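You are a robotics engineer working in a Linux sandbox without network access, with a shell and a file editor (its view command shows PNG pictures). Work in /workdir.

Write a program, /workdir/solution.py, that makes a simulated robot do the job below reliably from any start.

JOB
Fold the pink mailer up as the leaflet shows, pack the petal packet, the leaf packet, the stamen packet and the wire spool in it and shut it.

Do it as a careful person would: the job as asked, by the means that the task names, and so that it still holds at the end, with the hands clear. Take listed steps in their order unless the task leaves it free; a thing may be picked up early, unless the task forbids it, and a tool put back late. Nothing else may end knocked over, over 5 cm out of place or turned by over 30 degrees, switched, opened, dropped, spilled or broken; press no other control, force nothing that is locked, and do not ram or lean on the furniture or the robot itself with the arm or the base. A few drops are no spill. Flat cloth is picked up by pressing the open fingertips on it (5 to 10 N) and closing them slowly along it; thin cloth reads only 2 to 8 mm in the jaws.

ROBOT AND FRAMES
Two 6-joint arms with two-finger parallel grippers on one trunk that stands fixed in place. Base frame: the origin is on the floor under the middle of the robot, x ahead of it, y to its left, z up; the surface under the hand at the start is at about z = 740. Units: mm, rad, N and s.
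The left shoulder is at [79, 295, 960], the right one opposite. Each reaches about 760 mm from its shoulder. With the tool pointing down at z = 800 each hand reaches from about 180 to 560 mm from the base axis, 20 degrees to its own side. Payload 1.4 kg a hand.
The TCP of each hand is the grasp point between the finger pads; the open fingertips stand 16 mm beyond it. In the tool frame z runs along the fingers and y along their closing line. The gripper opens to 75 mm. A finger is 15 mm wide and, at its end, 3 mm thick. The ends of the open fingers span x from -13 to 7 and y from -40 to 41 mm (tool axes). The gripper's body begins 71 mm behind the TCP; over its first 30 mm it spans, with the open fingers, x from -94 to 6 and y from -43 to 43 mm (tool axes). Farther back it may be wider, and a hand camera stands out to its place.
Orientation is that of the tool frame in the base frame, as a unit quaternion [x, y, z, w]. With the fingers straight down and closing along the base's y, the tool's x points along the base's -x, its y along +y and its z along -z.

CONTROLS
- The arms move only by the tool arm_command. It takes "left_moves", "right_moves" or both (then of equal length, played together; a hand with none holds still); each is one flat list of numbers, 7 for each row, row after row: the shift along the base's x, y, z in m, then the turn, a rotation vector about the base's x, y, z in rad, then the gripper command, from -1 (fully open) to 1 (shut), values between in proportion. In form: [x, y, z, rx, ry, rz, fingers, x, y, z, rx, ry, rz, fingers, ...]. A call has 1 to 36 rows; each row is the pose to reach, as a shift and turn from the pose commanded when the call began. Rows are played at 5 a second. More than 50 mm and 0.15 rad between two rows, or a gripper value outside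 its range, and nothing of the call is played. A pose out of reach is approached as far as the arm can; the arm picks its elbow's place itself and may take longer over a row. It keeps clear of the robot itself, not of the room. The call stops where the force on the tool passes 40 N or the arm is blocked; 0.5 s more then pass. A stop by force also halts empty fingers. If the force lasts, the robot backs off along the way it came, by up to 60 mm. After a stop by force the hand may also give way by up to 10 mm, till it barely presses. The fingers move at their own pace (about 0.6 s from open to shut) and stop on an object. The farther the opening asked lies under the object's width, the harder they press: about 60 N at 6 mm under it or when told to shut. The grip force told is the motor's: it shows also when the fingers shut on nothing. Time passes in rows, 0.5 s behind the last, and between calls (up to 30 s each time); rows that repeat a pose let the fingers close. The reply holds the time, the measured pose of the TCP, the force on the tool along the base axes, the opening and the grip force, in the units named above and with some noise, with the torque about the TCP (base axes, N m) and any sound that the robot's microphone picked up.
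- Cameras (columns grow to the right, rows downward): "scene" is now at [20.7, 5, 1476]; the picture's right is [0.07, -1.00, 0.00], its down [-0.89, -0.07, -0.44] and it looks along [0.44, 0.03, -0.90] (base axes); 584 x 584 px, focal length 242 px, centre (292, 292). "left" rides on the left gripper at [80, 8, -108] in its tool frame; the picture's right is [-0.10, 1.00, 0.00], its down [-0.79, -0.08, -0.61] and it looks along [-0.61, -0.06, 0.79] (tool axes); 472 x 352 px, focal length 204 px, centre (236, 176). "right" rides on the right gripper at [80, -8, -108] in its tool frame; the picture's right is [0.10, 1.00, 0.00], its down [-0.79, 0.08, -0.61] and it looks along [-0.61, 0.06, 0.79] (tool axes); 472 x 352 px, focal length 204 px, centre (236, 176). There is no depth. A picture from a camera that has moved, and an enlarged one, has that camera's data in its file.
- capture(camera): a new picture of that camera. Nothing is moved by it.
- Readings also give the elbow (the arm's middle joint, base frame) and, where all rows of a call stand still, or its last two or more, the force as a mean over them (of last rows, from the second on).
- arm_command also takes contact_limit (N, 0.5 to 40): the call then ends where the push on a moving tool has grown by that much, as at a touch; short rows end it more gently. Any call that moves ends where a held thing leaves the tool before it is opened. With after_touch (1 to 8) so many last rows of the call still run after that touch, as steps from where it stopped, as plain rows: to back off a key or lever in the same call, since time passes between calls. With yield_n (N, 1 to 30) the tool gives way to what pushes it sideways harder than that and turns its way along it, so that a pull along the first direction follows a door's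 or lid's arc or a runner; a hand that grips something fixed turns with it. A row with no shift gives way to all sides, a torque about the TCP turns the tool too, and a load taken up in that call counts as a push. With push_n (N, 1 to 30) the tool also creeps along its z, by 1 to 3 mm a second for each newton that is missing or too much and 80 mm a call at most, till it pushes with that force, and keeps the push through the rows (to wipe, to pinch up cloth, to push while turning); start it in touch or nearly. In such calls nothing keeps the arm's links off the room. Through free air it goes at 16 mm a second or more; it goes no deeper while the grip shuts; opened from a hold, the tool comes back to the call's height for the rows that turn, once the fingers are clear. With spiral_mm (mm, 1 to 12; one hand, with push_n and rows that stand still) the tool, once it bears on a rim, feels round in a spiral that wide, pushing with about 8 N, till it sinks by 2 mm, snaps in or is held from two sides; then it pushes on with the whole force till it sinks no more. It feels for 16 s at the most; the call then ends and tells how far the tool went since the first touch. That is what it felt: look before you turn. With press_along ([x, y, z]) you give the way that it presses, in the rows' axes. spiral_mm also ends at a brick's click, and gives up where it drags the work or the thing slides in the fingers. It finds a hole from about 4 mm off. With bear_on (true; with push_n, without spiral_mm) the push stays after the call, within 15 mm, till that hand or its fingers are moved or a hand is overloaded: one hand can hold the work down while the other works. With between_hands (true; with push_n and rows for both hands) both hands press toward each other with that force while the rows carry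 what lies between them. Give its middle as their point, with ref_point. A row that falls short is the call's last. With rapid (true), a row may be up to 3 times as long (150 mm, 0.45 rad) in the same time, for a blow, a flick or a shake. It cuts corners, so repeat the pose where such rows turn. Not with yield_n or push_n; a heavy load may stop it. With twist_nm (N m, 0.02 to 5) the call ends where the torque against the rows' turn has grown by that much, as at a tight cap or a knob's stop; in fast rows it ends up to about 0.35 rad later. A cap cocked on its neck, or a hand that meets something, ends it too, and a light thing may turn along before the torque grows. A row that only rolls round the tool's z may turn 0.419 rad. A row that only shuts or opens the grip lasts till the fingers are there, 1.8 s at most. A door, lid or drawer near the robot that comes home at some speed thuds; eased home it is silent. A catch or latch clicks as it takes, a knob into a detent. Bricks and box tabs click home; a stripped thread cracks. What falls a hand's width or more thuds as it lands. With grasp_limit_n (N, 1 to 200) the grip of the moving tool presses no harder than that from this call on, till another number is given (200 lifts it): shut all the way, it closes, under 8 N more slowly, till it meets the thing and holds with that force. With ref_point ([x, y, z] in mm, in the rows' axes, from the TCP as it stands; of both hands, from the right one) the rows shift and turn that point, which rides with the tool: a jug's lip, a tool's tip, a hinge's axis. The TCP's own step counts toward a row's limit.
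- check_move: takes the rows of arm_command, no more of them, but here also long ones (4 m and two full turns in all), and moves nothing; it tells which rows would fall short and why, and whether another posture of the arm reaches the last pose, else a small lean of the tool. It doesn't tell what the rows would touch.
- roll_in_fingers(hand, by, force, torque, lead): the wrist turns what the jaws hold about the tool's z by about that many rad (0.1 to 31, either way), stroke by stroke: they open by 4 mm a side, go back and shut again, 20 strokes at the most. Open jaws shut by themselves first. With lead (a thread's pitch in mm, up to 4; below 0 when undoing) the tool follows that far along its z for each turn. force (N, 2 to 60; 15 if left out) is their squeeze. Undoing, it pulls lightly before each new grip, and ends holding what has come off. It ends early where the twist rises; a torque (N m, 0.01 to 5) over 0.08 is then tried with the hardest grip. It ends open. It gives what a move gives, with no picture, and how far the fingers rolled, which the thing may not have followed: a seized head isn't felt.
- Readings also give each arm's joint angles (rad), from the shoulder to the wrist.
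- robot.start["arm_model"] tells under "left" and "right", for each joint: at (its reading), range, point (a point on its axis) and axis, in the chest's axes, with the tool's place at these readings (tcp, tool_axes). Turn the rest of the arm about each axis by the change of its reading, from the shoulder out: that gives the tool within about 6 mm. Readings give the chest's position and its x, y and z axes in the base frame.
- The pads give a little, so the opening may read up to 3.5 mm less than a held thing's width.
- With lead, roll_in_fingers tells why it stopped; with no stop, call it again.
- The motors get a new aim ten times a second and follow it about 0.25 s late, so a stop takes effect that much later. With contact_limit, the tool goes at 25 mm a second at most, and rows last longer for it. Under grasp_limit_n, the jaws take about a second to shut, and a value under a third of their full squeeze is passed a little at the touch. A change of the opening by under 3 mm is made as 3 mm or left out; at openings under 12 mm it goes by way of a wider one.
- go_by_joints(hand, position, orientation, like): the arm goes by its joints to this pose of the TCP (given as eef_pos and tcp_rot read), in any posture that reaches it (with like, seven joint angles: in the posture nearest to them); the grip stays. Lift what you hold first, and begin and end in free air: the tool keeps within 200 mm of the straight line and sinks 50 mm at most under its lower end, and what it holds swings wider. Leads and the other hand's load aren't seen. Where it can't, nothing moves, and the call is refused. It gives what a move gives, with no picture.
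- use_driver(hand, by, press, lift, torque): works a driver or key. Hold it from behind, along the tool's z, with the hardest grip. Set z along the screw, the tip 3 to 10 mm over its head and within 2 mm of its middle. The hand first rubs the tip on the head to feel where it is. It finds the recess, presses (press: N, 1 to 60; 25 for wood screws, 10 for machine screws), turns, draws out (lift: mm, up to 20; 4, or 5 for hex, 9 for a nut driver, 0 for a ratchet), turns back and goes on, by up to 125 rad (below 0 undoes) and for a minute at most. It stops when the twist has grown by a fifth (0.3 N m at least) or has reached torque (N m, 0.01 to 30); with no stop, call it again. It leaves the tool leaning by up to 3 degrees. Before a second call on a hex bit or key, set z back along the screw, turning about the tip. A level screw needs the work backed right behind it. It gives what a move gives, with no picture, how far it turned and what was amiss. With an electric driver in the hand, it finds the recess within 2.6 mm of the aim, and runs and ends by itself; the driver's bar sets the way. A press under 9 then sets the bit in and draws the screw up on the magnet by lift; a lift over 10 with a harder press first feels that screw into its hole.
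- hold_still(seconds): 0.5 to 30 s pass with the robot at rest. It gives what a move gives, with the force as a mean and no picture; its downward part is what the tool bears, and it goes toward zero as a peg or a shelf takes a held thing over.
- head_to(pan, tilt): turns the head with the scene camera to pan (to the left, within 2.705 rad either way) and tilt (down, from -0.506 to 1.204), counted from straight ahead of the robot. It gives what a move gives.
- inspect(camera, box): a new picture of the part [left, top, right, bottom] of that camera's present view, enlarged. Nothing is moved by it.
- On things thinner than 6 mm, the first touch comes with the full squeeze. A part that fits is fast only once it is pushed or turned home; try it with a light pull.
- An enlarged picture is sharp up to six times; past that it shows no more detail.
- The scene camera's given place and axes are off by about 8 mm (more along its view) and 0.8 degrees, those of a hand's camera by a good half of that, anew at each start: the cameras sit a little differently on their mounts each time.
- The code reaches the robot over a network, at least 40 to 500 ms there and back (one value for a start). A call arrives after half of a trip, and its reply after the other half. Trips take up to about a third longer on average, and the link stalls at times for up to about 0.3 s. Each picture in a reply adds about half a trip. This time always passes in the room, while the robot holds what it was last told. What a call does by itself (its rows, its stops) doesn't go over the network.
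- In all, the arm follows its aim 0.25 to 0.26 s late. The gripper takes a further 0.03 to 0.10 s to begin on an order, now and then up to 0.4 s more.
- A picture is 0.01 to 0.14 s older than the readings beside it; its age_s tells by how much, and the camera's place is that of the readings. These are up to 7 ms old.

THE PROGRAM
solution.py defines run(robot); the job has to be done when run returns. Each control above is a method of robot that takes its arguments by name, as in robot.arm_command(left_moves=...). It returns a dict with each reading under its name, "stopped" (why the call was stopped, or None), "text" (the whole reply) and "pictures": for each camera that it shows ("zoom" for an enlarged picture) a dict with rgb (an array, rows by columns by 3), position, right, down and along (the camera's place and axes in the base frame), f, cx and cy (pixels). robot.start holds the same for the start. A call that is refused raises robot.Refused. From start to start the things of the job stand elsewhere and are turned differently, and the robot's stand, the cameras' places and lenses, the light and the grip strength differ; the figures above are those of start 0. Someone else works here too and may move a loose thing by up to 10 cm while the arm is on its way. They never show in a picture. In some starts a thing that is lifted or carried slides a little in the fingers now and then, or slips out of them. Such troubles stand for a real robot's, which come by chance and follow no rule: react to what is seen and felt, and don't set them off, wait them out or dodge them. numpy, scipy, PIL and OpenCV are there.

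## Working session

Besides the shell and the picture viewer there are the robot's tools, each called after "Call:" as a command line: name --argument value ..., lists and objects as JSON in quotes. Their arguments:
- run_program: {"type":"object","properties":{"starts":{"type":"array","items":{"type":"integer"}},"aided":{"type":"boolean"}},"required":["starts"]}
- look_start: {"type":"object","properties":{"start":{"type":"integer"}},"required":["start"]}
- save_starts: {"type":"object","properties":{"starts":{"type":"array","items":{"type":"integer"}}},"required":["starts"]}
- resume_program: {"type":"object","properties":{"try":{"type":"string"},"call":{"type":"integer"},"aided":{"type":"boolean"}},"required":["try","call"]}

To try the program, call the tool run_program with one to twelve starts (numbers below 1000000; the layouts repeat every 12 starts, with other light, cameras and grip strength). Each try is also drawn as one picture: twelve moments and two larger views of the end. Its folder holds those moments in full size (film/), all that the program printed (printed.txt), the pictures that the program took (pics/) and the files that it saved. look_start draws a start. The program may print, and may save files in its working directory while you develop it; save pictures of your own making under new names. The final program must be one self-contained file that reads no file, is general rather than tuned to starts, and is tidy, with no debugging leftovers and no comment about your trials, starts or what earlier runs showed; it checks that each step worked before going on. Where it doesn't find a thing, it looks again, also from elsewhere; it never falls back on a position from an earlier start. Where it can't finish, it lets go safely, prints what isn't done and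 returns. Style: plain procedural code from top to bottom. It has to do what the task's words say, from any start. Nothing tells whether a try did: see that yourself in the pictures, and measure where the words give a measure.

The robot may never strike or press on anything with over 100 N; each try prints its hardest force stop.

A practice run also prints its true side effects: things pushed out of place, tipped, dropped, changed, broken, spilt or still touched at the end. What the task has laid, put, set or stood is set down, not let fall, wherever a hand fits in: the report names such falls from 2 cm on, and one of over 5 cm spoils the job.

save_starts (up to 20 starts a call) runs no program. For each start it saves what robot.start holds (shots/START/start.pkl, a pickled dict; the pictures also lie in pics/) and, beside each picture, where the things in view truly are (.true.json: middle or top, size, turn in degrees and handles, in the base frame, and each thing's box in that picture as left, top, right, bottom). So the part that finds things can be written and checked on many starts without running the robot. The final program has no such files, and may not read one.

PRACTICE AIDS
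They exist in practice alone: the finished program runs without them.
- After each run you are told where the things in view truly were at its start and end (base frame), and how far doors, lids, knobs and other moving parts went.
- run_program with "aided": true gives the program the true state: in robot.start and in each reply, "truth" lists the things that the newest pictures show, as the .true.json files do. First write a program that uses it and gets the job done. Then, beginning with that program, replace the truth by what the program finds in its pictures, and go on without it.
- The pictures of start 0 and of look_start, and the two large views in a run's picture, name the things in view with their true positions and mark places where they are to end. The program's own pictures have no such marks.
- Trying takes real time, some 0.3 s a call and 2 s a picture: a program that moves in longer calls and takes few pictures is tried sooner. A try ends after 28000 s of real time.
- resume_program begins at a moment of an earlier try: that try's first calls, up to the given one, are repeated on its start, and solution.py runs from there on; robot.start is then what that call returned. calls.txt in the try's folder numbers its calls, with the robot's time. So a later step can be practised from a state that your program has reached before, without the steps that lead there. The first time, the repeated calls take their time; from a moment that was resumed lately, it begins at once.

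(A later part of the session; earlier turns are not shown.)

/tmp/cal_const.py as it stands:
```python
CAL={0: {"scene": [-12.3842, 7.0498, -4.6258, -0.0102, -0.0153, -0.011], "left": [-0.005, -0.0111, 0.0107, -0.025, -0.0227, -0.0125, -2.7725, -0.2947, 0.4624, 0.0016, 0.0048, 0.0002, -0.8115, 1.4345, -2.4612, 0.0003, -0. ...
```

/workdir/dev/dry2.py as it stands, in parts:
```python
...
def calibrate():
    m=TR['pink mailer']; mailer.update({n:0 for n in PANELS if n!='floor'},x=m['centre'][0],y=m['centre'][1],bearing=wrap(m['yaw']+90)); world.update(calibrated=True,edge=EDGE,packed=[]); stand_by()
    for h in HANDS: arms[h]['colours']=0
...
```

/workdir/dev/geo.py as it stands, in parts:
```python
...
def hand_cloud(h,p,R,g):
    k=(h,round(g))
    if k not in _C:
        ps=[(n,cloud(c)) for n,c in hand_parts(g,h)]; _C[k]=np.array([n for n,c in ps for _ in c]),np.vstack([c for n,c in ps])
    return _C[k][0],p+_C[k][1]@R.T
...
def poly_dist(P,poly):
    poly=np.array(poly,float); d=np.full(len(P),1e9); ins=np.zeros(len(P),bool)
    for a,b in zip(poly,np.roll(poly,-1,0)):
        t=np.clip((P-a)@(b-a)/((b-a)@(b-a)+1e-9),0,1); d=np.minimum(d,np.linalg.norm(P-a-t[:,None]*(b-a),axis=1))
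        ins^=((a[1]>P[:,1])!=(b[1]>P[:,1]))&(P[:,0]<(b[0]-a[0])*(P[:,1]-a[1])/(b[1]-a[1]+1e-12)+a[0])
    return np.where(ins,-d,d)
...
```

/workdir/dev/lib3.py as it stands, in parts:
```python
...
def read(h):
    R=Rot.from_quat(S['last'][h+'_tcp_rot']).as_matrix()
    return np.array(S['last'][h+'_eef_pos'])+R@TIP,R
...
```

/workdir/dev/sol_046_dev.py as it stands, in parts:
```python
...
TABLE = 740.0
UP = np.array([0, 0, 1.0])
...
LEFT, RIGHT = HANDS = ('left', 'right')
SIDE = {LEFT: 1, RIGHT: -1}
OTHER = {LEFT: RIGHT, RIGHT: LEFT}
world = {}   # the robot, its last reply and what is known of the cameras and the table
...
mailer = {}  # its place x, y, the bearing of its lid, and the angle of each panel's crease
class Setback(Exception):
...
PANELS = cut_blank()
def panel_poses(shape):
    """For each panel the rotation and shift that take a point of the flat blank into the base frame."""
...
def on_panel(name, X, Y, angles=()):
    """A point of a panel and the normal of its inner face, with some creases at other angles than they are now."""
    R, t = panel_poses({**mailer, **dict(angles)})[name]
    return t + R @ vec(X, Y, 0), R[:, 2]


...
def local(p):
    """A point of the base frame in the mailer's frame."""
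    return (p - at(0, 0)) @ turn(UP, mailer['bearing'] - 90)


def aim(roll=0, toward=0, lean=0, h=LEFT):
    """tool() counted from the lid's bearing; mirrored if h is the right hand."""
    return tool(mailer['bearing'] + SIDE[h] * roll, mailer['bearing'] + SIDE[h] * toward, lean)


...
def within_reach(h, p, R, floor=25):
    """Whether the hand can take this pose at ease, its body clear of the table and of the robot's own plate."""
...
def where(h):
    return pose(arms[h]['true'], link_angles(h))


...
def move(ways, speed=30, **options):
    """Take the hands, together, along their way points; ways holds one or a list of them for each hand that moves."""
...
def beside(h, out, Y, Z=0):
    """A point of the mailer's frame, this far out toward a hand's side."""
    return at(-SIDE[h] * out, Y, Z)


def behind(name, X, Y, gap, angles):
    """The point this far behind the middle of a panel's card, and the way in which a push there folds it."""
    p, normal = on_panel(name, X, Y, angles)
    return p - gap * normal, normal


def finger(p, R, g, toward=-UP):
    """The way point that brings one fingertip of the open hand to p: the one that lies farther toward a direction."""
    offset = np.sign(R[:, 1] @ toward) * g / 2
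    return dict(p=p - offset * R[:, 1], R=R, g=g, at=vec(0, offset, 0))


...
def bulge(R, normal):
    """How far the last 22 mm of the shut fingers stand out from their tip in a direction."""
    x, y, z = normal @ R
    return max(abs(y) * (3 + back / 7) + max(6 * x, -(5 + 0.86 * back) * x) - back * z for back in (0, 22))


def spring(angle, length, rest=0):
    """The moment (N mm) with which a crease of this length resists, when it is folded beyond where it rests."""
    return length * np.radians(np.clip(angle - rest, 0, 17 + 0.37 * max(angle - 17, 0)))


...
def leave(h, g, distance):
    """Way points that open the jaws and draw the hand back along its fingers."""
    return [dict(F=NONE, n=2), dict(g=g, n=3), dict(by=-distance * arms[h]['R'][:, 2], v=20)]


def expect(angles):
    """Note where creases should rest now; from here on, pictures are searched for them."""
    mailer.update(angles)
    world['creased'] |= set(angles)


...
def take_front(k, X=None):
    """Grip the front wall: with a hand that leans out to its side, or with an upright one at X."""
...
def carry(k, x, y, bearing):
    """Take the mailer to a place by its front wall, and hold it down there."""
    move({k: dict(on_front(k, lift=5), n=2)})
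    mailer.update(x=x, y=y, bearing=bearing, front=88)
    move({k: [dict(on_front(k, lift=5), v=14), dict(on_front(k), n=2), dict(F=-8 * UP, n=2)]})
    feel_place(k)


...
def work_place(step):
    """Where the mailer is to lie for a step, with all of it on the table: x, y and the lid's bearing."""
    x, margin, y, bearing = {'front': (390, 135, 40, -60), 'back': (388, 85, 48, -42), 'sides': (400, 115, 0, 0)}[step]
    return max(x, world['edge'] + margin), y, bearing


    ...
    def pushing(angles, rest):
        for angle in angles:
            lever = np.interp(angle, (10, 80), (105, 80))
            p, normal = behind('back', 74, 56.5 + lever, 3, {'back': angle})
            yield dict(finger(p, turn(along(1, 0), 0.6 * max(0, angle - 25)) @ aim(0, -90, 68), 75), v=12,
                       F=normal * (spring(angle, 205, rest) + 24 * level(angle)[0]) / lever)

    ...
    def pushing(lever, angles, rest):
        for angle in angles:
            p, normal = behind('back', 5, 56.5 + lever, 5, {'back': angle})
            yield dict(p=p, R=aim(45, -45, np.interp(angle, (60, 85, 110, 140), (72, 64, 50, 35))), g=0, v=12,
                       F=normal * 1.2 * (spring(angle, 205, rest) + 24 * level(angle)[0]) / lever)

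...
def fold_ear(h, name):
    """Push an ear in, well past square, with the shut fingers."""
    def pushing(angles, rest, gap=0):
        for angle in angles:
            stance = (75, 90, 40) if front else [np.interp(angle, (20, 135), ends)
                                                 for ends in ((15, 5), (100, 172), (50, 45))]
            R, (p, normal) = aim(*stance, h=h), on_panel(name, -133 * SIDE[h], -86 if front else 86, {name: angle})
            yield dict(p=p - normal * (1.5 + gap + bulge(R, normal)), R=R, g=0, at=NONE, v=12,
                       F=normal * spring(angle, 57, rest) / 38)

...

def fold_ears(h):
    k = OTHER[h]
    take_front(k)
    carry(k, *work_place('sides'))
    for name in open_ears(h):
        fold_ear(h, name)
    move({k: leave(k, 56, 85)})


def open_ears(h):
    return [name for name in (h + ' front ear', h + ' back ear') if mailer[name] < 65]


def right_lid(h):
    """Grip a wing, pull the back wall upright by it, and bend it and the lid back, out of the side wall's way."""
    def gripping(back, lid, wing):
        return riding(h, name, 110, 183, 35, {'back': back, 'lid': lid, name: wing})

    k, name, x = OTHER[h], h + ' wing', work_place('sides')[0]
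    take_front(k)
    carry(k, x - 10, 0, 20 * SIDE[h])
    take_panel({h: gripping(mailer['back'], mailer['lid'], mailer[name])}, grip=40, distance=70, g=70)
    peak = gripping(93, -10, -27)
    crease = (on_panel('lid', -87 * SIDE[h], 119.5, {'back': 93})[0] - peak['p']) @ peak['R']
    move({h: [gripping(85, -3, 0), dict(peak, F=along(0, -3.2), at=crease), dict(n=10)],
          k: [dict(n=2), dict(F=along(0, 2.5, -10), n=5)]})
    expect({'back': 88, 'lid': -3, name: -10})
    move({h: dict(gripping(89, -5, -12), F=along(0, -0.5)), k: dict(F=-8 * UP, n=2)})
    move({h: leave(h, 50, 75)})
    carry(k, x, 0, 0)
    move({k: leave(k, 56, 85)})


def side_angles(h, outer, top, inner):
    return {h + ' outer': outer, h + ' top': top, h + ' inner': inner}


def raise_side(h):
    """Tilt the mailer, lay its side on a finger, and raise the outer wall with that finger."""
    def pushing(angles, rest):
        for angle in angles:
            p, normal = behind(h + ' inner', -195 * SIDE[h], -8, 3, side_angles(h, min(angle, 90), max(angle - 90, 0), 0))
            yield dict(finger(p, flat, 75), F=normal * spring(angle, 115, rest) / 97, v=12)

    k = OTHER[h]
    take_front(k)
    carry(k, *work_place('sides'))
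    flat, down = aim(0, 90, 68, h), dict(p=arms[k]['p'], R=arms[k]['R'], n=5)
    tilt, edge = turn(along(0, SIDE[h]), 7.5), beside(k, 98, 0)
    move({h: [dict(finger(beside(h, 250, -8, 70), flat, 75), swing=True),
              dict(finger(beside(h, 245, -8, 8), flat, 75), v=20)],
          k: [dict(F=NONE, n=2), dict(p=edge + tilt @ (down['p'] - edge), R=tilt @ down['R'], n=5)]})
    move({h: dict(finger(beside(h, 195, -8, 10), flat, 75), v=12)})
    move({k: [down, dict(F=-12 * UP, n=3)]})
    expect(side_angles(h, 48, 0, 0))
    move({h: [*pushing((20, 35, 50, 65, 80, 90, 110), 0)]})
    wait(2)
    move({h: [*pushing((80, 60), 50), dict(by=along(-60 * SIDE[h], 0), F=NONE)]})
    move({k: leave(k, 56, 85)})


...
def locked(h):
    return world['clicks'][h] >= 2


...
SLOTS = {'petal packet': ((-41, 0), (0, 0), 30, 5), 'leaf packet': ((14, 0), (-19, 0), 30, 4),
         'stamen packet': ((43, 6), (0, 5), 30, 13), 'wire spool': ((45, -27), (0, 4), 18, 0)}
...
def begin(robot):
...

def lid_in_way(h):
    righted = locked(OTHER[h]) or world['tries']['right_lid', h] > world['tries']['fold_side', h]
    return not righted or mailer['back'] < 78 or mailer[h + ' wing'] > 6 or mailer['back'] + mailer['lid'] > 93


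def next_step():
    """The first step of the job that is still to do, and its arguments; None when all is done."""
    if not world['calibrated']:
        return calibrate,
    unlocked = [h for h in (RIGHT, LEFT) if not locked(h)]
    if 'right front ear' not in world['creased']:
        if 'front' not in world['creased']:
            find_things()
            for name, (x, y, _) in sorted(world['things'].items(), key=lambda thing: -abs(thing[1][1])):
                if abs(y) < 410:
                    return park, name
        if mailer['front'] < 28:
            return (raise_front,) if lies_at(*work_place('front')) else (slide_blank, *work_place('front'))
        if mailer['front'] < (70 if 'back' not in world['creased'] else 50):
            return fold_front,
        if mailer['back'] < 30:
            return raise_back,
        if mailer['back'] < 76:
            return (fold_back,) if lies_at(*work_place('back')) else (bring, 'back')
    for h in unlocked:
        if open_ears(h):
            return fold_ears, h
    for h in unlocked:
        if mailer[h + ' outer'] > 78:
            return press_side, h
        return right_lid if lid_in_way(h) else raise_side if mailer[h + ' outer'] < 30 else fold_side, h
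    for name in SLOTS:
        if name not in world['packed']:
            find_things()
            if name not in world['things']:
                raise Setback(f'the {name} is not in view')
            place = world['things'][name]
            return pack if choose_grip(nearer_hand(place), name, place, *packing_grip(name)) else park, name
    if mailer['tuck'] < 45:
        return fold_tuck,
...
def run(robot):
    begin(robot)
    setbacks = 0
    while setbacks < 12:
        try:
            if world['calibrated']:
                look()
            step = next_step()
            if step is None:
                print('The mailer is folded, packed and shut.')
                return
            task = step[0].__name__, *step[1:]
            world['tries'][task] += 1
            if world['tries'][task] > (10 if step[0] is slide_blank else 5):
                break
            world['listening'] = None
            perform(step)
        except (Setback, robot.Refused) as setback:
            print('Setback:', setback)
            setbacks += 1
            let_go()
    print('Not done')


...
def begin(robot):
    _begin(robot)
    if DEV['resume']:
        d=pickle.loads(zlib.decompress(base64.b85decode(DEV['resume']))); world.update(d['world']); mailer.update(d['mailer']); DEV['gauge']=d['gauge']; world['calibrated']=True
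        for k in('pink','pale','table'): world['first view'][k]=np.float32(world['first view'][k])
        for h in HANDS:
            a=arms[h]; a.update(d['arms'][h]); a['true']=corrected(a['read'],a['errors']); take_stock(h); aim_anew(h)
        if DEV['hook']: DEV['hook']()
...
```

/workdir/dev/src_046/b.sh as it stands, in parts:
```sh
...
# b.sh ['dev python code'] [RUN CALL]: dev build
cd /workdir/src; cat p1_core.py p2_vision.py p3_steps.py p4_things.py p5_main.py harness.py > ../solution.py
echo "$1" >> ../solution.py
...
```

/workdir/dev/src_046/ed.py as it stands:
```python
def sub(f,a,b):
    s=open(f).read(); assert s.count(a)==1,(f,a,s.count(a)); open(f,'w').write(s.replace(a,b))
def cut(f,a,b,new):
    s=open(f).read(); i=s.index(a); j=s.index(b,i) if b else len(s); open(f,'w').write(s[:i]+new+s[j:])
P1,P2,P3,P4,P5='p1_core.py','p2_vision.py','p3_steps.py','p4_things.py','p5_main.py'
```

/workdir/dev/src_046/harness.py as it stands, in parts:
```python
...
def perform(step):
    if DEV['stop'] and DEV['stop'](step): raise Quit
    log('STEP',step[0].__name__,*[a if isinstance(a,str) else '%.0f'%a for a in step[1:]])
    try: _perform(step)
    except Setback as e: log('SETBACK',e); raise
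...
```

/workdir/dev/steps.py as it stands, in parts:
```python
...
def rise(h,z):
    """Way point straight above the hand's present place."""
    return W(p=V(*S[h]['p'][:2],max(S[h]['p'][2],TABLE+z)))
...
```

```bash
cd /workdir; for s in 8 7; do echo "== $s"; n=$(grep -n "STEP fold_side" runs/046_start$s/log.txt | head -1 | cut -d: -f1); sed -n "$n,\$p" runs/046_start$s/log.txt | sed '/STEP pack/,$d' | grep  "fold_side:2[789]\|fold_side:3[34]\|LOOK\|STEP\|NOTE\|press_side" | head -52| sed -E 's/^(LOOK #[0-9]+) t=[0-9]+ F=[0-9]+/\1/' | cut -c1-170; done
```

```text
== 8
STEP fold_side right
  #255 fold_side:27 r(75,-3,65) e(-3,3,3) g52 f5 | Rbe=90 RO=90 RS=78 RI=20
  #256 fold_side:28 r(90,-3,33) e(-1,5,4) g26 f5 | RS=85 RI=79
  #257 fold_side:29 r(93,-6,32) e(-2,2,-2) g9 f5 | RS=69 RI=111
  NOTE 258 ['heard: click, click']
  #258 fold_side:33 r(91,-2,34) e(-4,6,3) g10 f16 | RS=80 RI=100
  #259 fold_side:34 r(94,-48,89) e(-1,1,0) g40 f4 | 
LOOK #262 K=90 lid=-4 Lfe=90 Lbe=86 LW=-2 RO=90 RS=81 RI=99 Rfe=90 Rbe=90 RW=-12 x=400 u0.000 | ERR K+8 
STEP raise_side left
LOOK #275 K=90 lid=-3 LO=48 LS=2 Lfe=90 Lbe=88 LW=-4 RO=90 RS=81 RI=99 Rfe=90 Rbe=90 RW=-12 x=401 y=3 u0.000 | ERR  
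STEP fold_side left
  #281 fold_side:27 l(-82,-4,62) e(-0,3,0) g52 f4 | LO=83 LS=93 LI=11 Lbe=89
  #282 fold_side:28 l(-88,-2,35) e(3,6,6) g26 f4 | LO=89 LS=98 LI=60
  #283 fold_side:29 l(-90,-4,34) e(5,4,0) g14 f5 | LS=78 LI=91
  #284 fold_side:34 l(-94,-47,93) e(1,1,2) g40 f3 | LO=51 LS=51 LI=48
LOOK #287 K=90 lid=-2 LO=52 LS=44 LI=57 Lfe=91 Lbe=94 LW=-1 RO=90 RS=81 RI=99 Rfe=90 Rbe=90 RW=-12 x=398 u0.000 | ERR LS-7 LI+9 Lbe+9 
STEP fold_side left
  #293 fold_side:27 l(-71,-5,51) e(2,3,1) g52 f5 | LO=90 LS=60 LI=53 Lbe=90
  #294 fold_side:28 l(-91,-8,29) e(0,-0,-0) g26 f5 | LS=83 LI=84
  #295 fold_side:29 l(-93,-9,28) e(2,-1,-6) g9 f6 | LS=70 LI=110
  #296 fold_side:33 l(-88,-6,27) e(7,2,-4) g11 f12 | LI=108
  #297 fold_side:34 l(-95,-49,87) e(-0,-1,-1) g40 f3 | 
LOOK #300 K=90 lid=-2 LO=90 LS=72 LI=105 Lfe=91 Lbe=94 LW=-1 RO=90 RS=81 RI=99 Rfe=90 Rbe=90 RW=-12 x=396 u0.000 | ERR Lbe+5 
STEP press_side left
  #301 press_side:3 l(-91,-21,70) e(2,-1,-0) g16 f1 | 
  #302 press_side:5 l(-91,-20,67) e(2,-0,2) g16 f17 | 
  #303 press_side:8 l(-90,-20,68) e(3,0,3) g16 f20 | 
  #304 press_side:8 l(-90,-21,67) e(3,-1,2) g16 f27 | 
  #305 press_side:8 l(-91,-21,65) e(2,-1,0) g16 f29 | 
  #306 press_side:8 l(-91,-22,64) e(2,-2,-1) g16 f33 | 
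  #307 press_side:9 l(-92,-20,114) e(1,-0,-1) g16 f2 | 
LOOK #309 K=90 lid=-2 LO=90 LS=72 LI=105 Lfe=91 Lbe=94 LW=-1 RO=90 RS=81 RI=99 Rfe=90 Rbe=90 RW=-12 x=396 u0.000 | ERR Lbe+5 
STEP press_side left
  #310 press_side:3 l(-91,-21,70) e(2,-1,0) g16 f2 | 
  #311 press_side:5 l(-90,-20,67) e(3,-0,2) g16 f15 | 
  #312 press_side:8 l(-90,-20,67) e(3,0,2) g16 f21 | 
  #313 press_side:8 l(-89,-20,68) e(4,0,3) g16 f27 | 
  #314 press_side:8 l(-92,-22,64) e(1,-2,-1) g16 f28 | 
  #315 press_side:8 l(-90,-22,65) e(3,-2,0) g16 f32 | 
  #316 press_side:9 l(-92,-21,113) e(1,-1,-2) g16 f3 | 
LOOK #318 K=90 lid=-2 LO=90 LS=72 LI=105 Lfe=91 Lbe=94 LW=-1 RO=90 RS=81 RI=99 Rfe=90 Rbe=90 RW=-12 x=396 u0.000 | ERR Lbe+5 
STEP press_side left
  #319 press_side:3 l(-92,-22,70) e(1,-2,-0) g16 f2 | 
  #320 press_side:5 l(-91,-20,67) e(2,-0,2) g16 f16 | 
  #321 press_side:8 l(-90,-20,67) e(3,-0,2) g16 f23 | 
  #322 press_side:8 l(-90,-20,68) e(3,0,3) g16 f26 | 
  #323 press_side:8 l(-92,-22,64) e(1,-2,-1) g16 f29 | 
  #324 press_side:8 l(-91,-22,64) e(2,-2,-1) g16 f33 | 
  #325 press_side:9 l(-93,-21,114) e(0,-1,-1) g16 f3 | 
LOOK #327 K=90 lid=-2 LO=90 LS=70 LI=106 Lfe=91 Lbe=94 LW=-1 RO=90 RS=81 RI=99 Rfe=90 Rbe=90 RW=-12 x=396 u0.000 | ERR Lbe+5 
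STEP press_side left
  #328 press_side:3 l(-91,-22,70) e(2,-2,-0) g16 f2 | 
== 7
STEP fold_side right
  #320 fold_side:27 r(74,-3,64) e(-2,2,2) g52 f4 | Rfe=90 RO=90 RI=18 RS=80 Rbe=90
  #321 fold_side:28 r(90,-4,33) e(-1,4,4) g27 f5 | RI=76 RS=88
  #322 fold_side:29 r(93,-5,35) e(-2,3,1) g9 f4 | RI=110 RS=71
  #323 fold_side:33 r(87,-5,37) e(-8,3,6) g9 f20 | 
  #324 fold_side:34 r(95,-49,89) e(-0,-0,1) g40 f5 | Rfe=87 RO=51 RI=64 RS=46 Rbe=86
LOOK #327 K=86 lid=-2 Lfe=90 Lbe=84 RO=56 RS=13 RI=100 Rfe=92 Rbe=87 RW=-14 x=411 y=-2 u0.000 | ERR Rfe+4 RO+5 RI+37 RS-33 
STEP right_lid right
LOOK #341 K=88 lid=-2 Lfe=90 Lbe=84 LW=-1 RO=56 RS=14 RI=98 Rfe=92 Rbe=87 RW=-13 x=407 y=-1 u0.000 | ERR Rfe+6 RO+6 RI+34 RS-32 
STEP fold_side right
  #347 fold_side:27 r(72,-11,52) e(-2,2,2) g50 f6 | Rfe=90 RO=90 Rbe=90
  #348 fold_side:28 r(94,-12,28) e(3,-4,-0) g26 f4 | RI=100 RS=73
  #349 fold_side:29 r(94,-11,28) e(-1,-3,-6) g9 f5 | RI=112 RS=68
  NOTE 350 ['heard: click, click']
  #350 fold_side:33 r(87,-9,32) e(-8,-1,1) g10 f16 | RI=100 RS=80 K=86
  #351 fold_side:34 r(95,-48,88) e(-0,0,-0) g40 f4 | K=88
LOOK #354 K=90 lid=-2 Lfe=91 Lbe=85 LW=-2 RO=90 RS=81 RI=99 Rfe=90 Rbe=90 RW=-14 x=410 u0.000 | ERR  
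STEP raise_side left
LOOK #367 K=90 lid=-2 LO=47 LS=2 Lfe=90 Lbe=86 RO=90 RS=81 RI=99 Rfe=90 Rbe=90 RW=-14 x=410 u0.000 | ERR  
STEP fold_side left
  #373 fold_side:27 l(-81,-3,62) e(-2,2,0) g52 f4 | LO=84 LS=93 LI=11 Lbe=89
  #374 fold_side:28 l(-86,-2,35) e(5,6,7) g26 f5 | Lfe=89 LO=89 LS=98 LI=58
  #375 fold_side:29 l(-89,-3,35) e(6,5,1) g16 f4 | LS=86 LI=79
  #376 fold_side:34 l(-97,-49,90) e(-2,-0,-2) g40 f3 | Lfe=88 LO=50 LS=51 LI=42 Lbe=85
LOOK #379 K=90 lid=-2 LO=55 LS=32 LI=60 Lfe=90 Lbe=86 LW=-2 RO=90 RS=81 RI=99 Rfe=90 Rbe=90 RW=-15 x=405 y=-1 u0.000 | ERR LO+5 LS-20 LI+18 
STEP fold_side left
  #385 fold_side:27 l(-70,-6,52) e(3,4,3) g52 f6 | Lfe=90 LO=90 Lbe=90
  #386 fold_side:28 l(-89,-6,32) e(2,2,3) g26 f5 | LS=88 LI=77
  #387 fold_side:29 l(-92,-9,32) e(3,-1,-2) g9 f7 | LS=70 LI=110
  #388 fold_side:33 l(-88,-7,34) e(7,1,3) g9 f21 | LS=73 LI=107
  #389 fold_side:34 l(-95,-47,88) e(-0,1,-0) g40 f4 | LI=105
LOOK #392 K=90 lid=-1 LO=90 LS=72 LI=105 Lfe=90 Lbe=86 LW=-2 RO=90 RS=81 RI=99 Rfe=90 Rbe=90 RW=-12 x=403 y=-1 b=1 u0.000 | ERR  
STEP press_side left
  #393 press_side:3 l(-92,-22,70) e(1,-2,-0) g16 f2 | 
  NOTE 394 ['heard: click, click']
  #394 press_side:5 l(-91,-21,65) e(2,-1,0) g16 f15 | LS=80 LI=99
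  #395 press_side:9 l(-92,-21,113) e(1,-1,-2) g16 f2 | 
LOOK #397 K=90 LO=90 LS=81 LI=99 Lfe=90 Lbe=90 RO=90 RS=81 RI=99 Rfe=90 Rbe=90 RW=-12 x=403 b=1 u0.000 | ERR  
```

```bash
cd /workdir; cat dev/dry2.py | head -80; cat dev/x1.py | head -30; cat src/ed.py
```

```text
# dry2.py START [steps to check...]: dry run without pictures; reports clearances of free-air rows
import sys,pickle,json
import numpy as np
for f in('p1_core','p2_vision','p3_steps','p4_things','p5_main'): exec(compile(open('/workdir/src/%s.py'%f).read(),f,'exec'))
exec(open('/workdir/dev/geo2.py').read())
S0=int(sys.argv[1]); CHECK=sys.argv[2:]; EDGE=[210,210,210,215,260,220,310,295,195,200,210,210][S0]
t=json.load(open('/workdir/shots/%d/pics/000_scene.true.json'%S0)); TR={x['name']:x for x in (t if isinstance(t,list) else t.get('things',t))}
TH={n:vec(*TR[n]['centre'][:2],TR[n]['yaw']) for n in SIZES}
class Fake:
    Refused=KeyboardInterrupt
    def __init__(s): s.start=pickle.load(open('/workdir/shots/0/start.pkl','rb')); s.r={k:v for k,v in s.start.items() if k!='pictures'}; s.r['text']=''; s.t=0; s.n=0
    def arm_command(s,**kw): s.n+=1; return s.r
    def hold_still(s,seconds): s.t+=seconds; return s.r
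    def go_by_joints(s,**k): return s.r
rb=Fake(); worst={}; cur={}
def names():
    f=sys._getframe(2); out=[]
    while f: out.append((f.f_code.co_name,f.f_lineno-f.f_code.co_firstlineno)); f=f.f_back
    return [n for n in out if n[0] not in('move','play')]
_lay=lay_rows
def lay_rows(h,pts,speed):
    keep=dict(arms[h]); out=[]
    for w in pts:
        rs=_lay(h,[w,dict(n=1)] if w is not pts[-1] else [w],speed); rs=rs if w is pts[-1] else rs[:-1]
        for r in rs:
            r['free']=bool(w.get('swing')); p,R=pose(arms[h]['true'],r['q']); e=norm(p-r['p']),np.degrees(norm(to_rotvec(R@r['R'].T)))
            if e[0]>2 or e[1]>4 and not(r['free'] and r is not rs[-1]): k=h[0]+' UNREACH %s:%d'%names()[0]; worst[k]=max(worst.get(k,(0,)),(round(sum(e)),round(e[0]),pts.index(w) if 0 else [x is w for x in pts].index(True)))
        arms[h].update(rs[-1]); out+=rs
    arms[h].update(keep); return out
_play=play
def play(steps,options):
    nm=names()[0]; tag='%s:%d'%nm; rb.t+=len(steps)*.2+.8
    if cur.get('step') in CHECK or 'all' in CHECK:
      for i,st in enumerate(steps):
        cl={}
        for h in HANDS:
            r=st.get(h,arms[h]); p,R=pose(arms[h]['true'],r['q']); P=hand_cloud(h,*r['told'],r['g'])[1][::3]; cl[h]=np.vstack([P,arm_cloud(arms[h]['read'],r['motors'],16)])
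            if h not in st: continue
            d=norm(np.maximum(abs(P)-(160,450,850),0)).min(); note={'plate':d} if d<25 else {}
            if r.get('free') or nm[0] in('set_down','take_thing') or nm==('take_panel',2) : note.update(clear(h,p,R,r['g'],mailer,lim=12 if r.get('free') else 3,q=r['q']))
            for k,v in note.items(): k='%s %s %s'%(tag,h[0],k); worst[k]=min(worst.get(k,99),round(v))
        d=cKDTree(cl[LEFT]).query(cl[RIGHT],distance_upper_bound=60)[0].min()
        if d<35:
            j=cKDTree(cl[LEFT]).query(cl[RIGHT])[0].argmin(); worst[tag+' hands']=min(worst.get(tag+' hands',(99,)),(round(d),*[int(x) for x in local(cl[RIGHT][j])]))
    world['clicks'][world['listening']]+=2*(nm[0]=='press_side'); rb.r['right_finger_force']=9
    for h,r in steps[-1].items():
        a=arms[h]; pu,w=torques(a['read'],r['q'],r['F'],r['at']); q=r['q']-FLEX*(w-pu)+BACKLASH*r['way']; p,R=pose(a['read'],q); g=r['g']
        if g==0: g={'get_under_front':66,'take_thing':cur.get('w',0),'set_down':cur.get('w',0)}.get(nm[0],2)
        rb.r.update({h+'_joint angles':list(np.insert(q,2,0)),h+'_eef_pos':p-R@TIP,h+'_tcp_rot':Rotation.from_matrix(R).as_quat(),h+'_opening':g})
    _play(steps,options)
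def calibrate():
    m=TR['pink mailer']; mailer.update({n:0 for n in PANELS if n!='floor'},x=m['centre'][0],y=m['centre'][1],bearing=wrap(m['yaw']+90)); world.update(calibrated=True,edge=EDGE,packed=[]); stand_by()
    for h in HANDS: arms[h]['colours']=0
def find_mailer(c): pass
def in_box(v,n): return n not in TH
def find_things(): world['things']=dict(TH)
def on_table(p): return np.array([EDGE<x and -650<y<520 for x,y in p])
hand_view=lambda h:0; placed=lambda *a:0
def find_thing(v,n,c): return TH[n].copy()
_cg=choose_grip
def choose_grip(*a):
    r=_cg(*a)
    if r: cur.update(w=r[1],grip=(r[1],r[0],r[2]))
    return r
def perform(step):
    n=cur['step']=step[0].__name__; t0=time.time(); step[0](*step[1:]); note=''
    if n=='fold_back': mailer['left wing']=12
    if n=='fold_side': mailer[step[1]+' outer']=90
    if n=='pack': del TH[step[1]]
    if n=='park':
        a=arms[nearer_hand(TH[step[1]])]; TH[step[1]]=vec(*a['p'][:2],np.degrees(np.arctan2(-a['R'][0,1],a['R'][1,1]))-cur['grip'][1]); note=(np.round(cur['grip']),TH[step[1]].round())
    stand_by(); print(n,*[a for a in step[1:] if isinstance(a,str)],'t=%.0f n=%d'%(rb.t,rb.n),*note,worst or ''); worst.clear()
import time
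if __name__=='__main__': run(rb)
def fold_front():
    def rolled(angle, g, X=70):
        R = turn(along(-1, 0), angle - 2.3) @ aim(90)
        return dict(finger(at(X, -50, 3), R, g, along(0, 1)), n=1)
    def F(): return '%.0f/g%.0f/%.0fN'%(true_shape()['front'],opening(RIGHT),world['reply']['right_finger_force'])
    trials=[('old',0,15,10,0),('G15',0,15,15,0),('pos',0.2,15,0,0),('lat',0,15,10,4),('outer',-.4,15,10,0),('G20P22',0,22,18,0),('poslat',0.2,15,0,4),('G15lat',0.2,15,14,4),('old',0,15,10,0)]
    k=int(world['reply']['time_s']*10)%len(trials)
    for name,share,P,G,A in trials[k:]+trials[:k]:
        try:
            start=rolled(0,75)
            move({RIGHT:[drawn_back(start,50,swing=True,n=0,F=NONE),drawn_back(start,4,v=20,n=0)]})
            move({RIGHT:[dict(start,at=share*start['at'],n=2),dict(F=-P*UP,n=4),dict(n=1),dict(rolled(0,70),at=share*start['at'],g=0 if G else 64,F=along(0,A,-P),n=6 if G else 4)]},grasp_limit_n=G or 200)
            a=F(); y=local(where(RIGHT)[0])[1]; g=opening(RIGHT)
            move({RIGHT:[dict(rolled(angle,g),g=0 if G else gg) for angle,gg in ((5,61),(10,61),(15,58))]})
            b=F()
            move({RIGHT:[dict(by=along(0,-7,2),g=75,F=NONE,n=4),dict(by=along(0,15,50))]})
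            log('TRIAL',name,'y%.0f'%y,a,b,'rest %.0f'%true_shape()['front'])
            p=at(60,-108,3)
            move({RIGHT:[dict(p=p+40*UP,R=aim(90),g=0,at=NONE),dict(p=p,v=15),dict(F=-3*UP,n=3),dict(F=NONE,n=1),dict(by=50*UP)]},grasp_limit_n=200)
            stand_by(); find_mailer([])
        except Setback as e: log('TRIAL',name,e); let_go()
    raise Quit
def sub(f,a,b):
    s=open(f).read(); assert s.count(a)==1,(f,a,s.count(a)); open(f,'w').write(s.replace(a,b))
def cut(f,a,b,new):
    s=open(f).read(); i=s.index(a); j=s.index(b,i) if b else len(s); open(f,'w').write(s[:i]+new+s[j:])
P1,P2,P3,P4,P5='p1_core.py','p2_vision.py','p3_steps.py','p4_things.py','p5_main.py'
```

```bash
cd /workdir/src; python3 - <<'E'
from ed import *
sub(P3,"on_panel(name, -133 * SIDE[h], -86 if front else 86, {name: angle})","on_panel(name, -131 * SIDE[h], -86 if front else 74, {name: angle})")
sub(P3,"F=normal * spring(angle, 57, rest) / 38)","F=normal * spring(angle, 57, rest) / 36)")
cut(P3,"def fold_ears(h):","def right_lid(h):",'''def fold_ears(h, names):
    k = OTHER[h]
    take_front(k)
    carry(k, *work_place('sides'))
    move({k: dict(F=-13 * UP, n=2)})
    for name in names:
        fold_ear(h, name)
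    move({k: leave(k, 56, 85)})


''')
sub(P3,"""            p, normal = behind(h + ' inner', -195 * SIDE[h], -8, 3, side_angles(h, min(angle, 90), max(angle - 90, 0), 0))
            yield dict(finger(p, flat, 75), F=normal * spring(angle, 115, rest) / 97, v=12)

    k = OTHER[h]
""","""            angles = side_angles(h, min(angle, 90), max(angle - 90, 0), 0)
            p, normal = behind(h + name, -reach * SIDE[h], -8, 3, angles)
            yield dict(finger(p, flat, 75), F=normal * spring(angle, 115, rest) / (reach - 98), v=12)

    k = OTHER[h]
    name, reach = (' inner', 195) if mailer[h + ' top'] + mailer[h + ' inner'] < 20 else (' outer', 150)
""")
sub(P3,"dict(finger(beside(h, 195, -8, 10), flat, 75), v=12)","dict(finger(beside(h, reach, -8, 10 if reach > 160 else 6), flat, 75), v=12)")
sub(P3,"    expect(side_angles(h, 48, 0, 0))\n    move({h: [*pushing((20","    expect(side_angles(h, 48, mailer[h + ' top'], mailer[h + ' inner']))\n    move({h: [*pushing((20")
cut(P5,"def lid_in_way(h):","def next_step():",'''def open_ears(h):
    """The ears of a side that are still to be pushed in. They have to stand nearly square for the side wall to rise."""
    tries = world['tries']
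    fussy = mailer[h + ' outer'] < 30 and tries['fold_ears', h] < 2 + tries['raise_side', h]
    return [name for name in (h + ' back ear', h + ' front ear') if mailer[name] < (78 if fussy else 60)]


def side_step(h):
    """What is to be done next for a side wall that is not locked."""
    tries, outer = world['tries'], mailer[h + ' outer']
    if outer > 78 and tries['press_side', h] < tries['fold_side', h]:
        return press_side
    if min(local(on_panel(h + ' wing', -X * SIDE[h], 178)[0])[1] for X in (87, 140)) < 54:
        return right_lid
    if outer < 30:
        return raise_side
    return fold_side if locked(OTHER[h]) or tries['right_lid', h] > tries['fold_side', h] else right_lid


''')
cut(P5,"    for h in unlocked:\n        if open_ears(h):","    for name in SLOTS:",'''    for h in unlocked:
        if open_ears(h):
            return fold_ears, h, open_ears(h)
    if unlocked:
        return side_step(unlocked[0]), unlocked[0]
''')
sub(P5,"task = step[0].__name__, *step[1:]","task = step[0].__name__, *step[1:2]")
sub(P5,"(10 if step[0] is slide_blank else 5)","(10 if step[0] is slide_blank else 7)")
sub(P5,"if 'right front ear' not in world['creased']:","if not world['tries']['fold_ears', RIGHT]:")
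sub('harness.py',"a if isinstance(a,str) else '%.0f'%a for a in step[1:]","a if isinstance(a,str) else ','.join(map(ab,a)) if isinstance(a,list) else '%.0f'%a for a in step[1:]")
E
cd ..; sed -i "s/    if n=='fold_back': mailer\['left wing'\]=12/    if n=='fold_ears': mailer['back']=82/" dev/dry2.py
sed -i "s/if r.get('free') or nm\[0\] in('set_down','take_thing')/if r.get('free') or nm[0] in('set_down','take_thing',*CHECK[1:])/" dev/dry2.py
time python3 dev/dry2.py 7 fold_ears fold_ear right_lid raise_side 2>&1 | tail -22 | cut -c1-600; sed -n 1,200p dev/geo2.py | grep -n "def \|lim" | head -20
```

```text
slide_blank t=104 n=39 
raise_front t=135 n=48 
fold_front t=167 n=55 
raise_back t=217 n=68 
fold_back t=261 n=77 
fold_ears right t=316 n=91 {'l UNREACH take_panel:2': (8, 0, 0), 'fold_ear:15 r right wing/body': -25, 'fold_ear:15 r right back ear/tip': -1, 'fold_ear:15 r right wing/fing': -23, 'fold_ear:15 r right back ear/fing': -13, 'fold_ear:15 r lid/body': -30, 'fold_ear:15 r lid/fing': -17, 'fold_ear:17 r right wing/body': -21, 'fold_ear:17 r right wing/fing': -23, 'fold_ear:17 r right back ear/fing': -12, 'fold_ear:17 r right back ear/tip': -1, 'fold_ear:15 r right front ear/tip': -1, 'fold_ear:15 r right front ear/fing': -22, 'fold_ear:17 r right front ear/fing': -15, 'fold_ear:17 r right front ear
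fold_ears left t=369 n=105 {'fold_ear:15 l left wing/body': 2, 'fold_ear:15 l left back ear/tip': -1, 'fold_ear:15 l left back ear/fing': -10, 'fold_ear:17 l left back ear/fing': -10, 'fold_ear:17 l left back ear/tip': -1, 'fold_ear:17 l left wing/body': 2, 'fold_ear:15 l left front ear/tip': -1, 'fold_ear:15 l left front ear/fing': -22, 'fold_ear:17 l left front ear/fing': -15, 'fold_ear:17 l left front ear/tip': -1}
raise_side right t=406 n=117 {'raise_side:14 l front/fing': -25, 'raise_side:14 l front/tip': -1, 'raise_side:18 l front/fing': -25, 'raise_side:18 l front/tip': -1, 'raise_side:20 r right inner/fing': -17, 'raise_side:20 r right inner/tip': -1, 'raise_side:22 r right inner/fing': -15, 'raise_side:22 r right inner/tip': 2, 'raise_side:23 l front/fing': -25, 'raise_side:23 l front/tip': -1}
right_lid right t=444 n=131 {'right_lid:11 l front/fing': -25, 'right_lid:11 l front/tip': -1, 'right_lid:11 r right wing/fing': -13, 'right_lid:11 r right wing/tip': -1, 'right_lid:14 l front/fing': -25, 'right_lid:14 l front/tip': -1, 'right_lid:14 r right wing/fing': -13, 'right_lid:14 r right wing/tip': -1, 'right_lid:15 r right wing/fing': -13, 'right_lid:15 r right wing/tip': -1, 'right_lid:17 l front/fing': -25, 'right_lid:17 l front/tip': -1}
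fold_side right t=485 n=144 
press_side right t=499 n=149 
raise_side left t=536 n=161 {'raise_side:14 r front/fing': -25, 'raise_side:14 r front/tip': -1, 'raise_side:18 r front/fing': -25, 'raise_side:18 r front/tip': -1, 'raise_side:20 l left inner/fing': -17, 'raise_side:20 l left inner/tip': -1, 'raise_side:22 l left inner/fing': -15, 'raise_side:22 l left inner/tip': 2, 'raise_side:23 r front/fing': -25, 'raise_side:23 r front/tip': -1}
fold_side left t=577 n=174 
press_side left t=590 n=179 
pack petal packet t=616 n=188 
pack leaf packet t=642 n=197 
pack stamen packet t=668 n=206 
pack wire spool t=692 n=214 
fold_tuck t=738 n=228 
fold_wings t=783 n=239 
shut_lid t=817 n=247 
The mailer is folded, packed and shut.
4:def unit(v): return v/norm(v)
5:_g=open('/workdir/dev/geo.py').read(); exec(_g[_g.index('def hand_parts'):_g.index('def arm_cloud')]); exec(_g[_g.index('def poly_dist'):_g.index('def clear')])
6:def arm_cloud(m,q,step=9):
9:def clear(h,p,R,g,shape,lim=8,q=None):
13:        Q=(P-t)@Rp; m=abs(Q[:,2])<lim+2
17:        for part in set(N[m][d<lim]): out[n+'/'+part]=round(d[N[m]==part].min())
18:    for part in set(N[P[:,2]<TABLE+lim]): out['table/'+part]=round(P[N==part,2].min()-TABLE)
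20:def render(hands,shape,az=200,el=35,size=480,scale=.8,ctr=None):
real	0m9.609s
user	0m9.642s
sys	0m0.085s
```

```bash
cd /workdir; sed -n 1,19p dev/geo2.py | cut -c1-220; sed -n '/^def hand_parts/,/^def arm_cloud/p' dev/geo.py | cut -c1-200 | head -30
```

```text
# hand/arm clouds for the new source
from scipy.spatial import cKDTree
V=vec
def unit(v): return v/norm(v)
_g=open('/workdir/dev/geo.py').read(); exec(_g[_g.index('def hand_parts'):_g.index('def arm_cloud')]); exec(_g[_g.index('def poly_dist'):_g.index('def clear')])
def arm_cloud(m,q,step=9):
    p,R,ax,pt=chain(m,q); d=ax[4]*np.sign(ax[4]@(pt[4]-pt[5]))
    return np.vstack([tube(pt[4]-d*5,pt[4]+d*58,32,step),tube(pt[3]-ax[3]*45,pt[3]+ax[3]*45,34,step),tube(pt[3],pt[2],36,step*2),tube(pt[3],pt[4]+d*20,25,step)])
def clear(h,p,R,g,shape,lim=8,q=None):
    N,P=hand_cloud(h,p,R,g); out={}
    if q is not None: A=arm_cloud(arms[h]['true'],q,7); N=np.r_[N,['arm']*len(A)]; P=np.vstack([P,A])
    for n,(Rp,t) in panel_poses(shape).items():
        Q=(P-t)@Rp; m=abs(Q[:,2])<lim+2
        if not m.any(): continue
        e=poly_dist(Q[m,:2],PANELS[n][3]); z=abs(Q[m,2])-1.5
        d=np.where(z<1.2,e,np.hypot(np.maximum(e,0),z)); d=np.where((z<1.2)&(e<0)&(N[m]=='tip'),z,d)
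        for part in set(N[m][d<lim]): out[n+'/'+part]=round(d[N[m]==part].min())
    for part in set(N[P[:,2]<TABLE+lim]): out['table/'+part]=round(P[N==part,2].min()-TABLE)
    return out
def hand_parts(g,h='left'):
    U=[0,20,28,40,60,75]; XL=[-5,-22,-29,-40,-65,-94]; T=np.interp(U,[0,28,75],[3,7,22]); parts=[]; w=56-g/6
    for s in(1,-1):
        for i in range(5):
            parts.append(('fing' if i else 'tip',[(x,s*(g/2+t),-U[j]) for j in(i,i+1) for x,t in((6,0),(6,T[j]),(XL[j],T[j]*.8),(XL[j],0))]))
    parts.append(('body',[(x,y,-u) for u in(78,105) for x,y in((10,-w),(10,w),(-94,w),(-94,-w))]))
    parts.append(('wrist',[(x,y,-u) for u in(105,250) for x,y in((-14,-28),(-14,28),(-85,28),(-85,-28))]))
    c=8 if h=='left' else -8
    parts.append(('cam',[(x,c+y,-u) for u in(108,142) for x,y in((98,-13),(98,13),(64,13),(64,-13))]))
    parts.append(('rod',[(x,c*.5+y,-u) for u in(119,129) for x,y in((64,-5),(64,5),(-14,5),(-14,-5))]))
    return [(n,np.array(p,float)) for n,p in parts]
def cloud(c,step=5):
    n=[max(2,int(np.linalg.norm(c[i]-c[0])/step)+2) for i in(1,3,4)]
    a,b,d=np.meshgrid(*[np.linspace(0,1,k) for k in n],indexing='ij'); m=(a%1==0)|(b%1==0)|(d%1==0); a,b,d=a[m,None],b[m,None],d[m,None]
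    q=lambda k:(c[k]*(1-a)+c[k+1]*a)*(1-b)+(c[k+3]*(1-a)+c[k+2]*a)*b
    return q(0)*(1-d)+q(4)*d
_C={}
def hand_cloud(h,p,R,g):
    k=(h,round(g))
    if k not in _C:
        ps=[(n,cloud(c)) for n,c in hand_parts(g,h)]; _C[k]=np.array([n for n,c in ps for _ in c]),np.vstack([c for n,c in ps])
    return _C[k][0],p+_C[k][1]@R.T
def tube(a,b,r,step=9):
    d=unit(b-a); u=unit(np.cross(d,V(.3,.5,.81))); v=np.cross(d,u); th=np.linspace(0,6.283,int(6.283*r/step),endpoint=False); ring=np.outer(np.cos(th),u)+np.outer(np.sin(th),v)
    return np.vstack([a+(b-a)*t+ring*r for t in np.linspace(0,1,int(np.linalg.norm(b-a)/step)+2)]+[e+ring*r*k for e in(a,b) for k in(.35,.7)])
def arm_cloud(m,q,step=9):
```

```bash
cd /workdir; cat > dev/o1.py <<'E'
import sys; sys.argv=['x','7']; __name__='x'; exec(open('/workdir/dev/dry2.py').read())
import itertools
begin(rb); calibrate(); H=17
def dist(P,shape,names):
    out=99; poses=panel_poses(shape)
    for n in names:
        Rp,t=poses[n]; Q=(P-t)@Rp; m=abs(Q[:,2])<25
        if m.any():
            e=poly_dist(Q[m,:2],PANELS[n][3]); z=np.maximum(abs(Q[m,2])-1.5,0); d=np.hypot(np.maximum(e,0),z); d=np.where((z<2.6)&(e<0),e,d); out=min(out,d.min())
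    return out
h=RIGHT; name=h+' back ear'; mailer.update(x=410,y=0,bearing=0,front=88,back=92,lid=2); mailer[h+' wing']=10
def score(st,ang):
    R=aim(*st,h=h); p,n=on_panel(name,131,56.5+H,{name:ang}); b=bulge(R,n); p=p-n*(1.5+b); N,P=hand_cloud(h,p,R,0); N,P=N[::2],P[::2]
    c=min(dist(P,mailer,[h+' wing','lid','back','front',h+' front ear']),P[N!='tip',2].min()-TABLE-3)
    if c<3: return c,b,0
    return c,b,dist(P[N!='tip'],{**mailer,name:ang},[name])
if len(sys.argv)<3:
  res={}
  for ang in(-30,10,40,70,100,125,146):
    ok=[]
    for st in itertools.product(range(-90,121,15),range(70,201,15),(35,42,49,56)):
        c,b,e=score(st,ang)
        if c>=6 and b<8 and e>1: ok.append((round(c),round(b),round(e),st))
    ok=[o for o in sorted(ok,reverse=True)[:60] if within_reach(h,on_panel(name,131,56.5+H,{name:ang})[0],aim(*o[3],h=h),floor=5)]
    print(ang,len(ok),[(o[0],*o[3]) for o in ok[:22]],flush=True)
E
time python3 dev/o1.py | tr -d ' '
```

```text
-300[]
1042[(24,30,85,35),(24,15,70,35),(21,-30,70,49),(20,-45,70,49),(20,0,70,35),(20,30,70,35),(20,15,85,35),(20,45,85,35),(19,-15,70,49),(19,105,70,35),(18,0,70,42),(18,0,85,49),(18,105,85,35),(18,15,85,42),(17,-15,85,49),(16,-30,85,49),(15,-60,70,49),(15,90,70,35),(14,-15,100,56),(14,-45,70,56),(14,-30,85,56),(13,-15,70,42)]
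4042[(19,45,70,35),(19,60,85,35),(19,45,85,35),(19,60,100,35),(19,75,100,35),(19,30,70,35),(15,105,70,35),(13,15,130,56),(13,-15,100,56),(13,0,115,56),(13,30,115,49),(13,-30,85,56),(13,-45,70,56),(11,30,130,56),(11,15,70,35),(11,30,85,35),(11,15,100,49),(11,0,100,56),(11,15,115,56),(11,15,115,49),(11,-15,85,56),(11,-30,70,56)]
7027[(18,90,100,35),(18,75,85,35),(17,45,145,49),(17,90,115,35),(15,45,130,49),(13,75,100,35),(12,30,145,56),(12,15,130,56),(12,60,70,35),(11,30,130,56),(11,45,145,56),(11,15,115,56),(10,60,85,35),(9,30,130,49),(9,90,130,35),(9,45,70,35),(8,30,115,49),(8,60,130,42),(8,0,100,56),(7,30,145,49),(7,15,145,56),(7,60,145,49)]
10010[(9,90,85,35),(9,0,160,49),(8,30,130,56),(7,90,100,42),(7,75,85,42),(7,90,85,42),(7,60,70,42),(7,15,145,56),(7,15,160,49),(6,90,100,35)]
1250[]
1461[(7,0,175,49)]
real	0m9.245s
user	0m9.397s
sys	0m0.044s
```

```bash
cd /workdir; cat > dev/o2.py <<'E'
exec(open('/workdir/dev/o1.py').read().split('if len(sys.argv)<3')[0])
mailer.update(back=90,lid=0); mailer[h+' wing']=9
def parts(st,ang):
    R=aim(*st,h=h); p,n=on_panel(name,131,56.5+H,{name:ang}); b=bulge(R,n); p=p-n*(1.5+b); N,P=hand_cloud(h,p,R,0)
    return dict(W=round(dist(P,mailer,[h+' wing','lid'])),K=round(dist(P,mailer,['back'])),F=round(dist(P,mailer,['front',h+' front ear'])),T=round(P[N!='tip',2].min()-TABLE-3),E=round(dist(P[N!='tip'],{**mailer,name:ang},[name])),b=round(b))
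for H in(17,26):
  print('H',H)
  for ang in(-30,70,100,125,146):
    ok=[]
    for st in itertools.product(range(-45,121,15),range(70,201,15),(35,42,49,56,62)):
        c,b,e=score(st,ang)
        if c>=3 and b<9 and e>0: ok.append((round(c),st))
    ok=[o for o in sorted(ok,reverse=True)[:30] if within_reach(h,on_panel(name,131,56.5+H,{name:ang})[0],aim(*o[1],h=h),floor=5)]
    print(ang,len(ok),[(o[0],*o[1]) for o in ok[:9]]); old=[np.interp(ang,(20,135),e) for e in((15,5),(100,172),(50,45))]; print('   old',parts(old,ang),flush=True)
E
time python3 dev/o2.py | tr -d " '"
```

```text
H17
-300[]
old{W:60,K:48,F:99,T:17,E:-6,b:18}
7021[(19,90,100,35),(19,45,130,49),(17,45,145,49),(16,90,115,35),(16,75,85,35),(14,30,145,56),(14,15,130,56),(13,30,130,49),(12,60,130,42)]
old{W:-4,K:36,F:33,T:23,E:5,b:6}
10017[(11,30,130,56),(11,0,160,49),(10,90,85,42),(10,45,130,49),(10,15,145,56),(8,90,100,42),(8,90,85,35),(8,75,85,42),(8,15,160,49)]
old{W:-6,K:52,F:19,T:23,E:7,b:3}
1259[(11,0,160,49),(10,0,175,49),(8,15,175,42),(7,15,145,56),(6,90,85,42),(6,15,160,49),(5,0,190,49),(4,-15,160,49),(3,90,100,42)]
old{W:9,K:54,F:14,T:21,E:5,b:4}
1464[(11,0,175,49),(7,15,160,49),(6,15,190,49),(3,0,160,49)]
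old{W:4,K:20,F:18,T:21,E:3,b:4}
H26
-300[]
old{W:58,K:48,F:99,T:26,E:-6,b:18}
7020[(23,30,145,56),(21,30,130,56),(19,45,130,49),(18,45,145,49),(17,90,100,42),(17,90,100,35),(17,75,85,42),(17,60,70,42),(17,45,145,56)]
old{W:-4,K:36,F:37,T:32,E:5,b:6}
10014[(15,0,160,49),(14,15,160,49),(14,15,145,56),(12,90,85,42),(11,45,130,56),(11,30,130,62),(11,30,130,56),(11,15,130,62),(11,-15,160,49)]
old{W:-6,K:58,F:24,T:32,E:7,b:3}
12517[(16,0,175,49),(12,0,190,49),(12,0,160,49),(11,15,160,49),(9,15,190,49),(8,15,175,42),(8,0,175,42),(7,15,175,49),(7,15,145,56)]
old{W:9,K:62,F:20,T:30,E:5,b:4}
14611[(18,0,190,49),(15,0,175,49),(13,15,190,49),(10,15,175,49),(9,-15,175,49),(8,0,190,42),(7,15,160,49),(5,15,145,62),(4,15,160,56)]
old{W:4,K:20,F:24,T:30,E:3,b:4}
real	0m12.751s
user	0m12.916s
sys	0m0.035s
```

```bash
cd /workdir; cat > dev/o3.py <<'E'
exec(open('/workdir/dev/o2.py').read().split('for H in')[0])
H=20
for K,W in((92,9),(80,0)):
  mailer['back']=K; mailer[h+' wing']=W
  for ang in(-35,-20,0,20,40,55,70,85,100,112,125,138,146):
    st=[np.interp(ang,(-35,10,70,100,125,146),e) for e in((0,15,42,22,4,0),(52,85,132,147,168,178),(42,44,51,53,49,49))]
    print(K,ang,parts(st,ang),within_reach(h,on_panel(name,131,56.5+H,{name:ang})[0],aim(*st,h=h),floor=5))
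E
time python3 dev/o3.py | tr -d "'"
```

```text
92 -35 {W: 44, K: 31, F: 99, T: 9, E: -2, b: 7} False
92 -20 {W: 50, K: 32, F: 99, T: 11, E: -1, b: 7} False
92 0 {W: 42, K: 33, F: 99, T: 14, E: 3, b: 7} True
92 20 {W: 13, K: 34, F: 77, T: 16, E: 5, b: 6} True
92 40 {W: 10, K: 34, F: 56, T: 18, E: 6, b: 6} True
92 55 {W: 15, K: 34, F: 42, T: 20, E: 6, b: 6} True
92 70 {W: 19, K: 42, F: 29, T: 23, E: 7, b: 6} True
92 85 {W: 12, K: 59, F: 18, T: 21, E: 8, b: 6} True
92 100 {W: -3, K: 69, F: 9, T: 23, E: 9, b: 4} True
92 112 {W: 10, K: 67, F: 7, T: 14, E: 9, b: 3} True
92 125 {W: 12, K: 71, F: 10, T: 13, E: 5, b: 4} True
92 138 {W: 10, K: 64, F: 13, T: 13, E: 3, b: 4} True
92 146 {W: 9, K: 20, F: 15, T: 14, E: -2, b: 4} True
80 -35 {W: 38, K: 31, F: 99, T: 3, E: -4, b: 10} False
80 -20 {W: 39, K: 32, F: 99, T: 6, E: -4, b: 9} False
80 0 {W: 6, K: 33, F: 99, T: 12, E: -6, b: 6} True
80 20 {W: 11, K: 34, F: 78, T: 17, E: -4, b: 6} True
80 40 {W: 21, K: 35, F: 58, T: 21, E: 3, b: 6} True
80 55 {W: 29, K: 34, F: 45, T: 25, E: 4, b: 6} True
80 70 {W: 37, K: 66, F: 33, T: 29, E: 6, b: 6} True
80 85 {W: 31, K: 93, F: 23, T: 28, E: 8, b: 6} True
80 100 {W: 99, K: 99, F: 15, T: 30, E: 10, b: 4} True
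80 112 {W: 99, K: 99, F: 14, T: 21, E: 10, b: 3} True
80 125 {W: 99, K: 99, F: 18, T: 19, E: 8, b: 3} True
80 138 {W: 99, K: 99, F: 20, T: 19, E: 7, b: 4} True
80 146 {W: 40, K: 20, F: 22, T: 19, E: 6, b: 4} True
real	0m0.658s
user	0m0.774s
sys	0m0.080s
```

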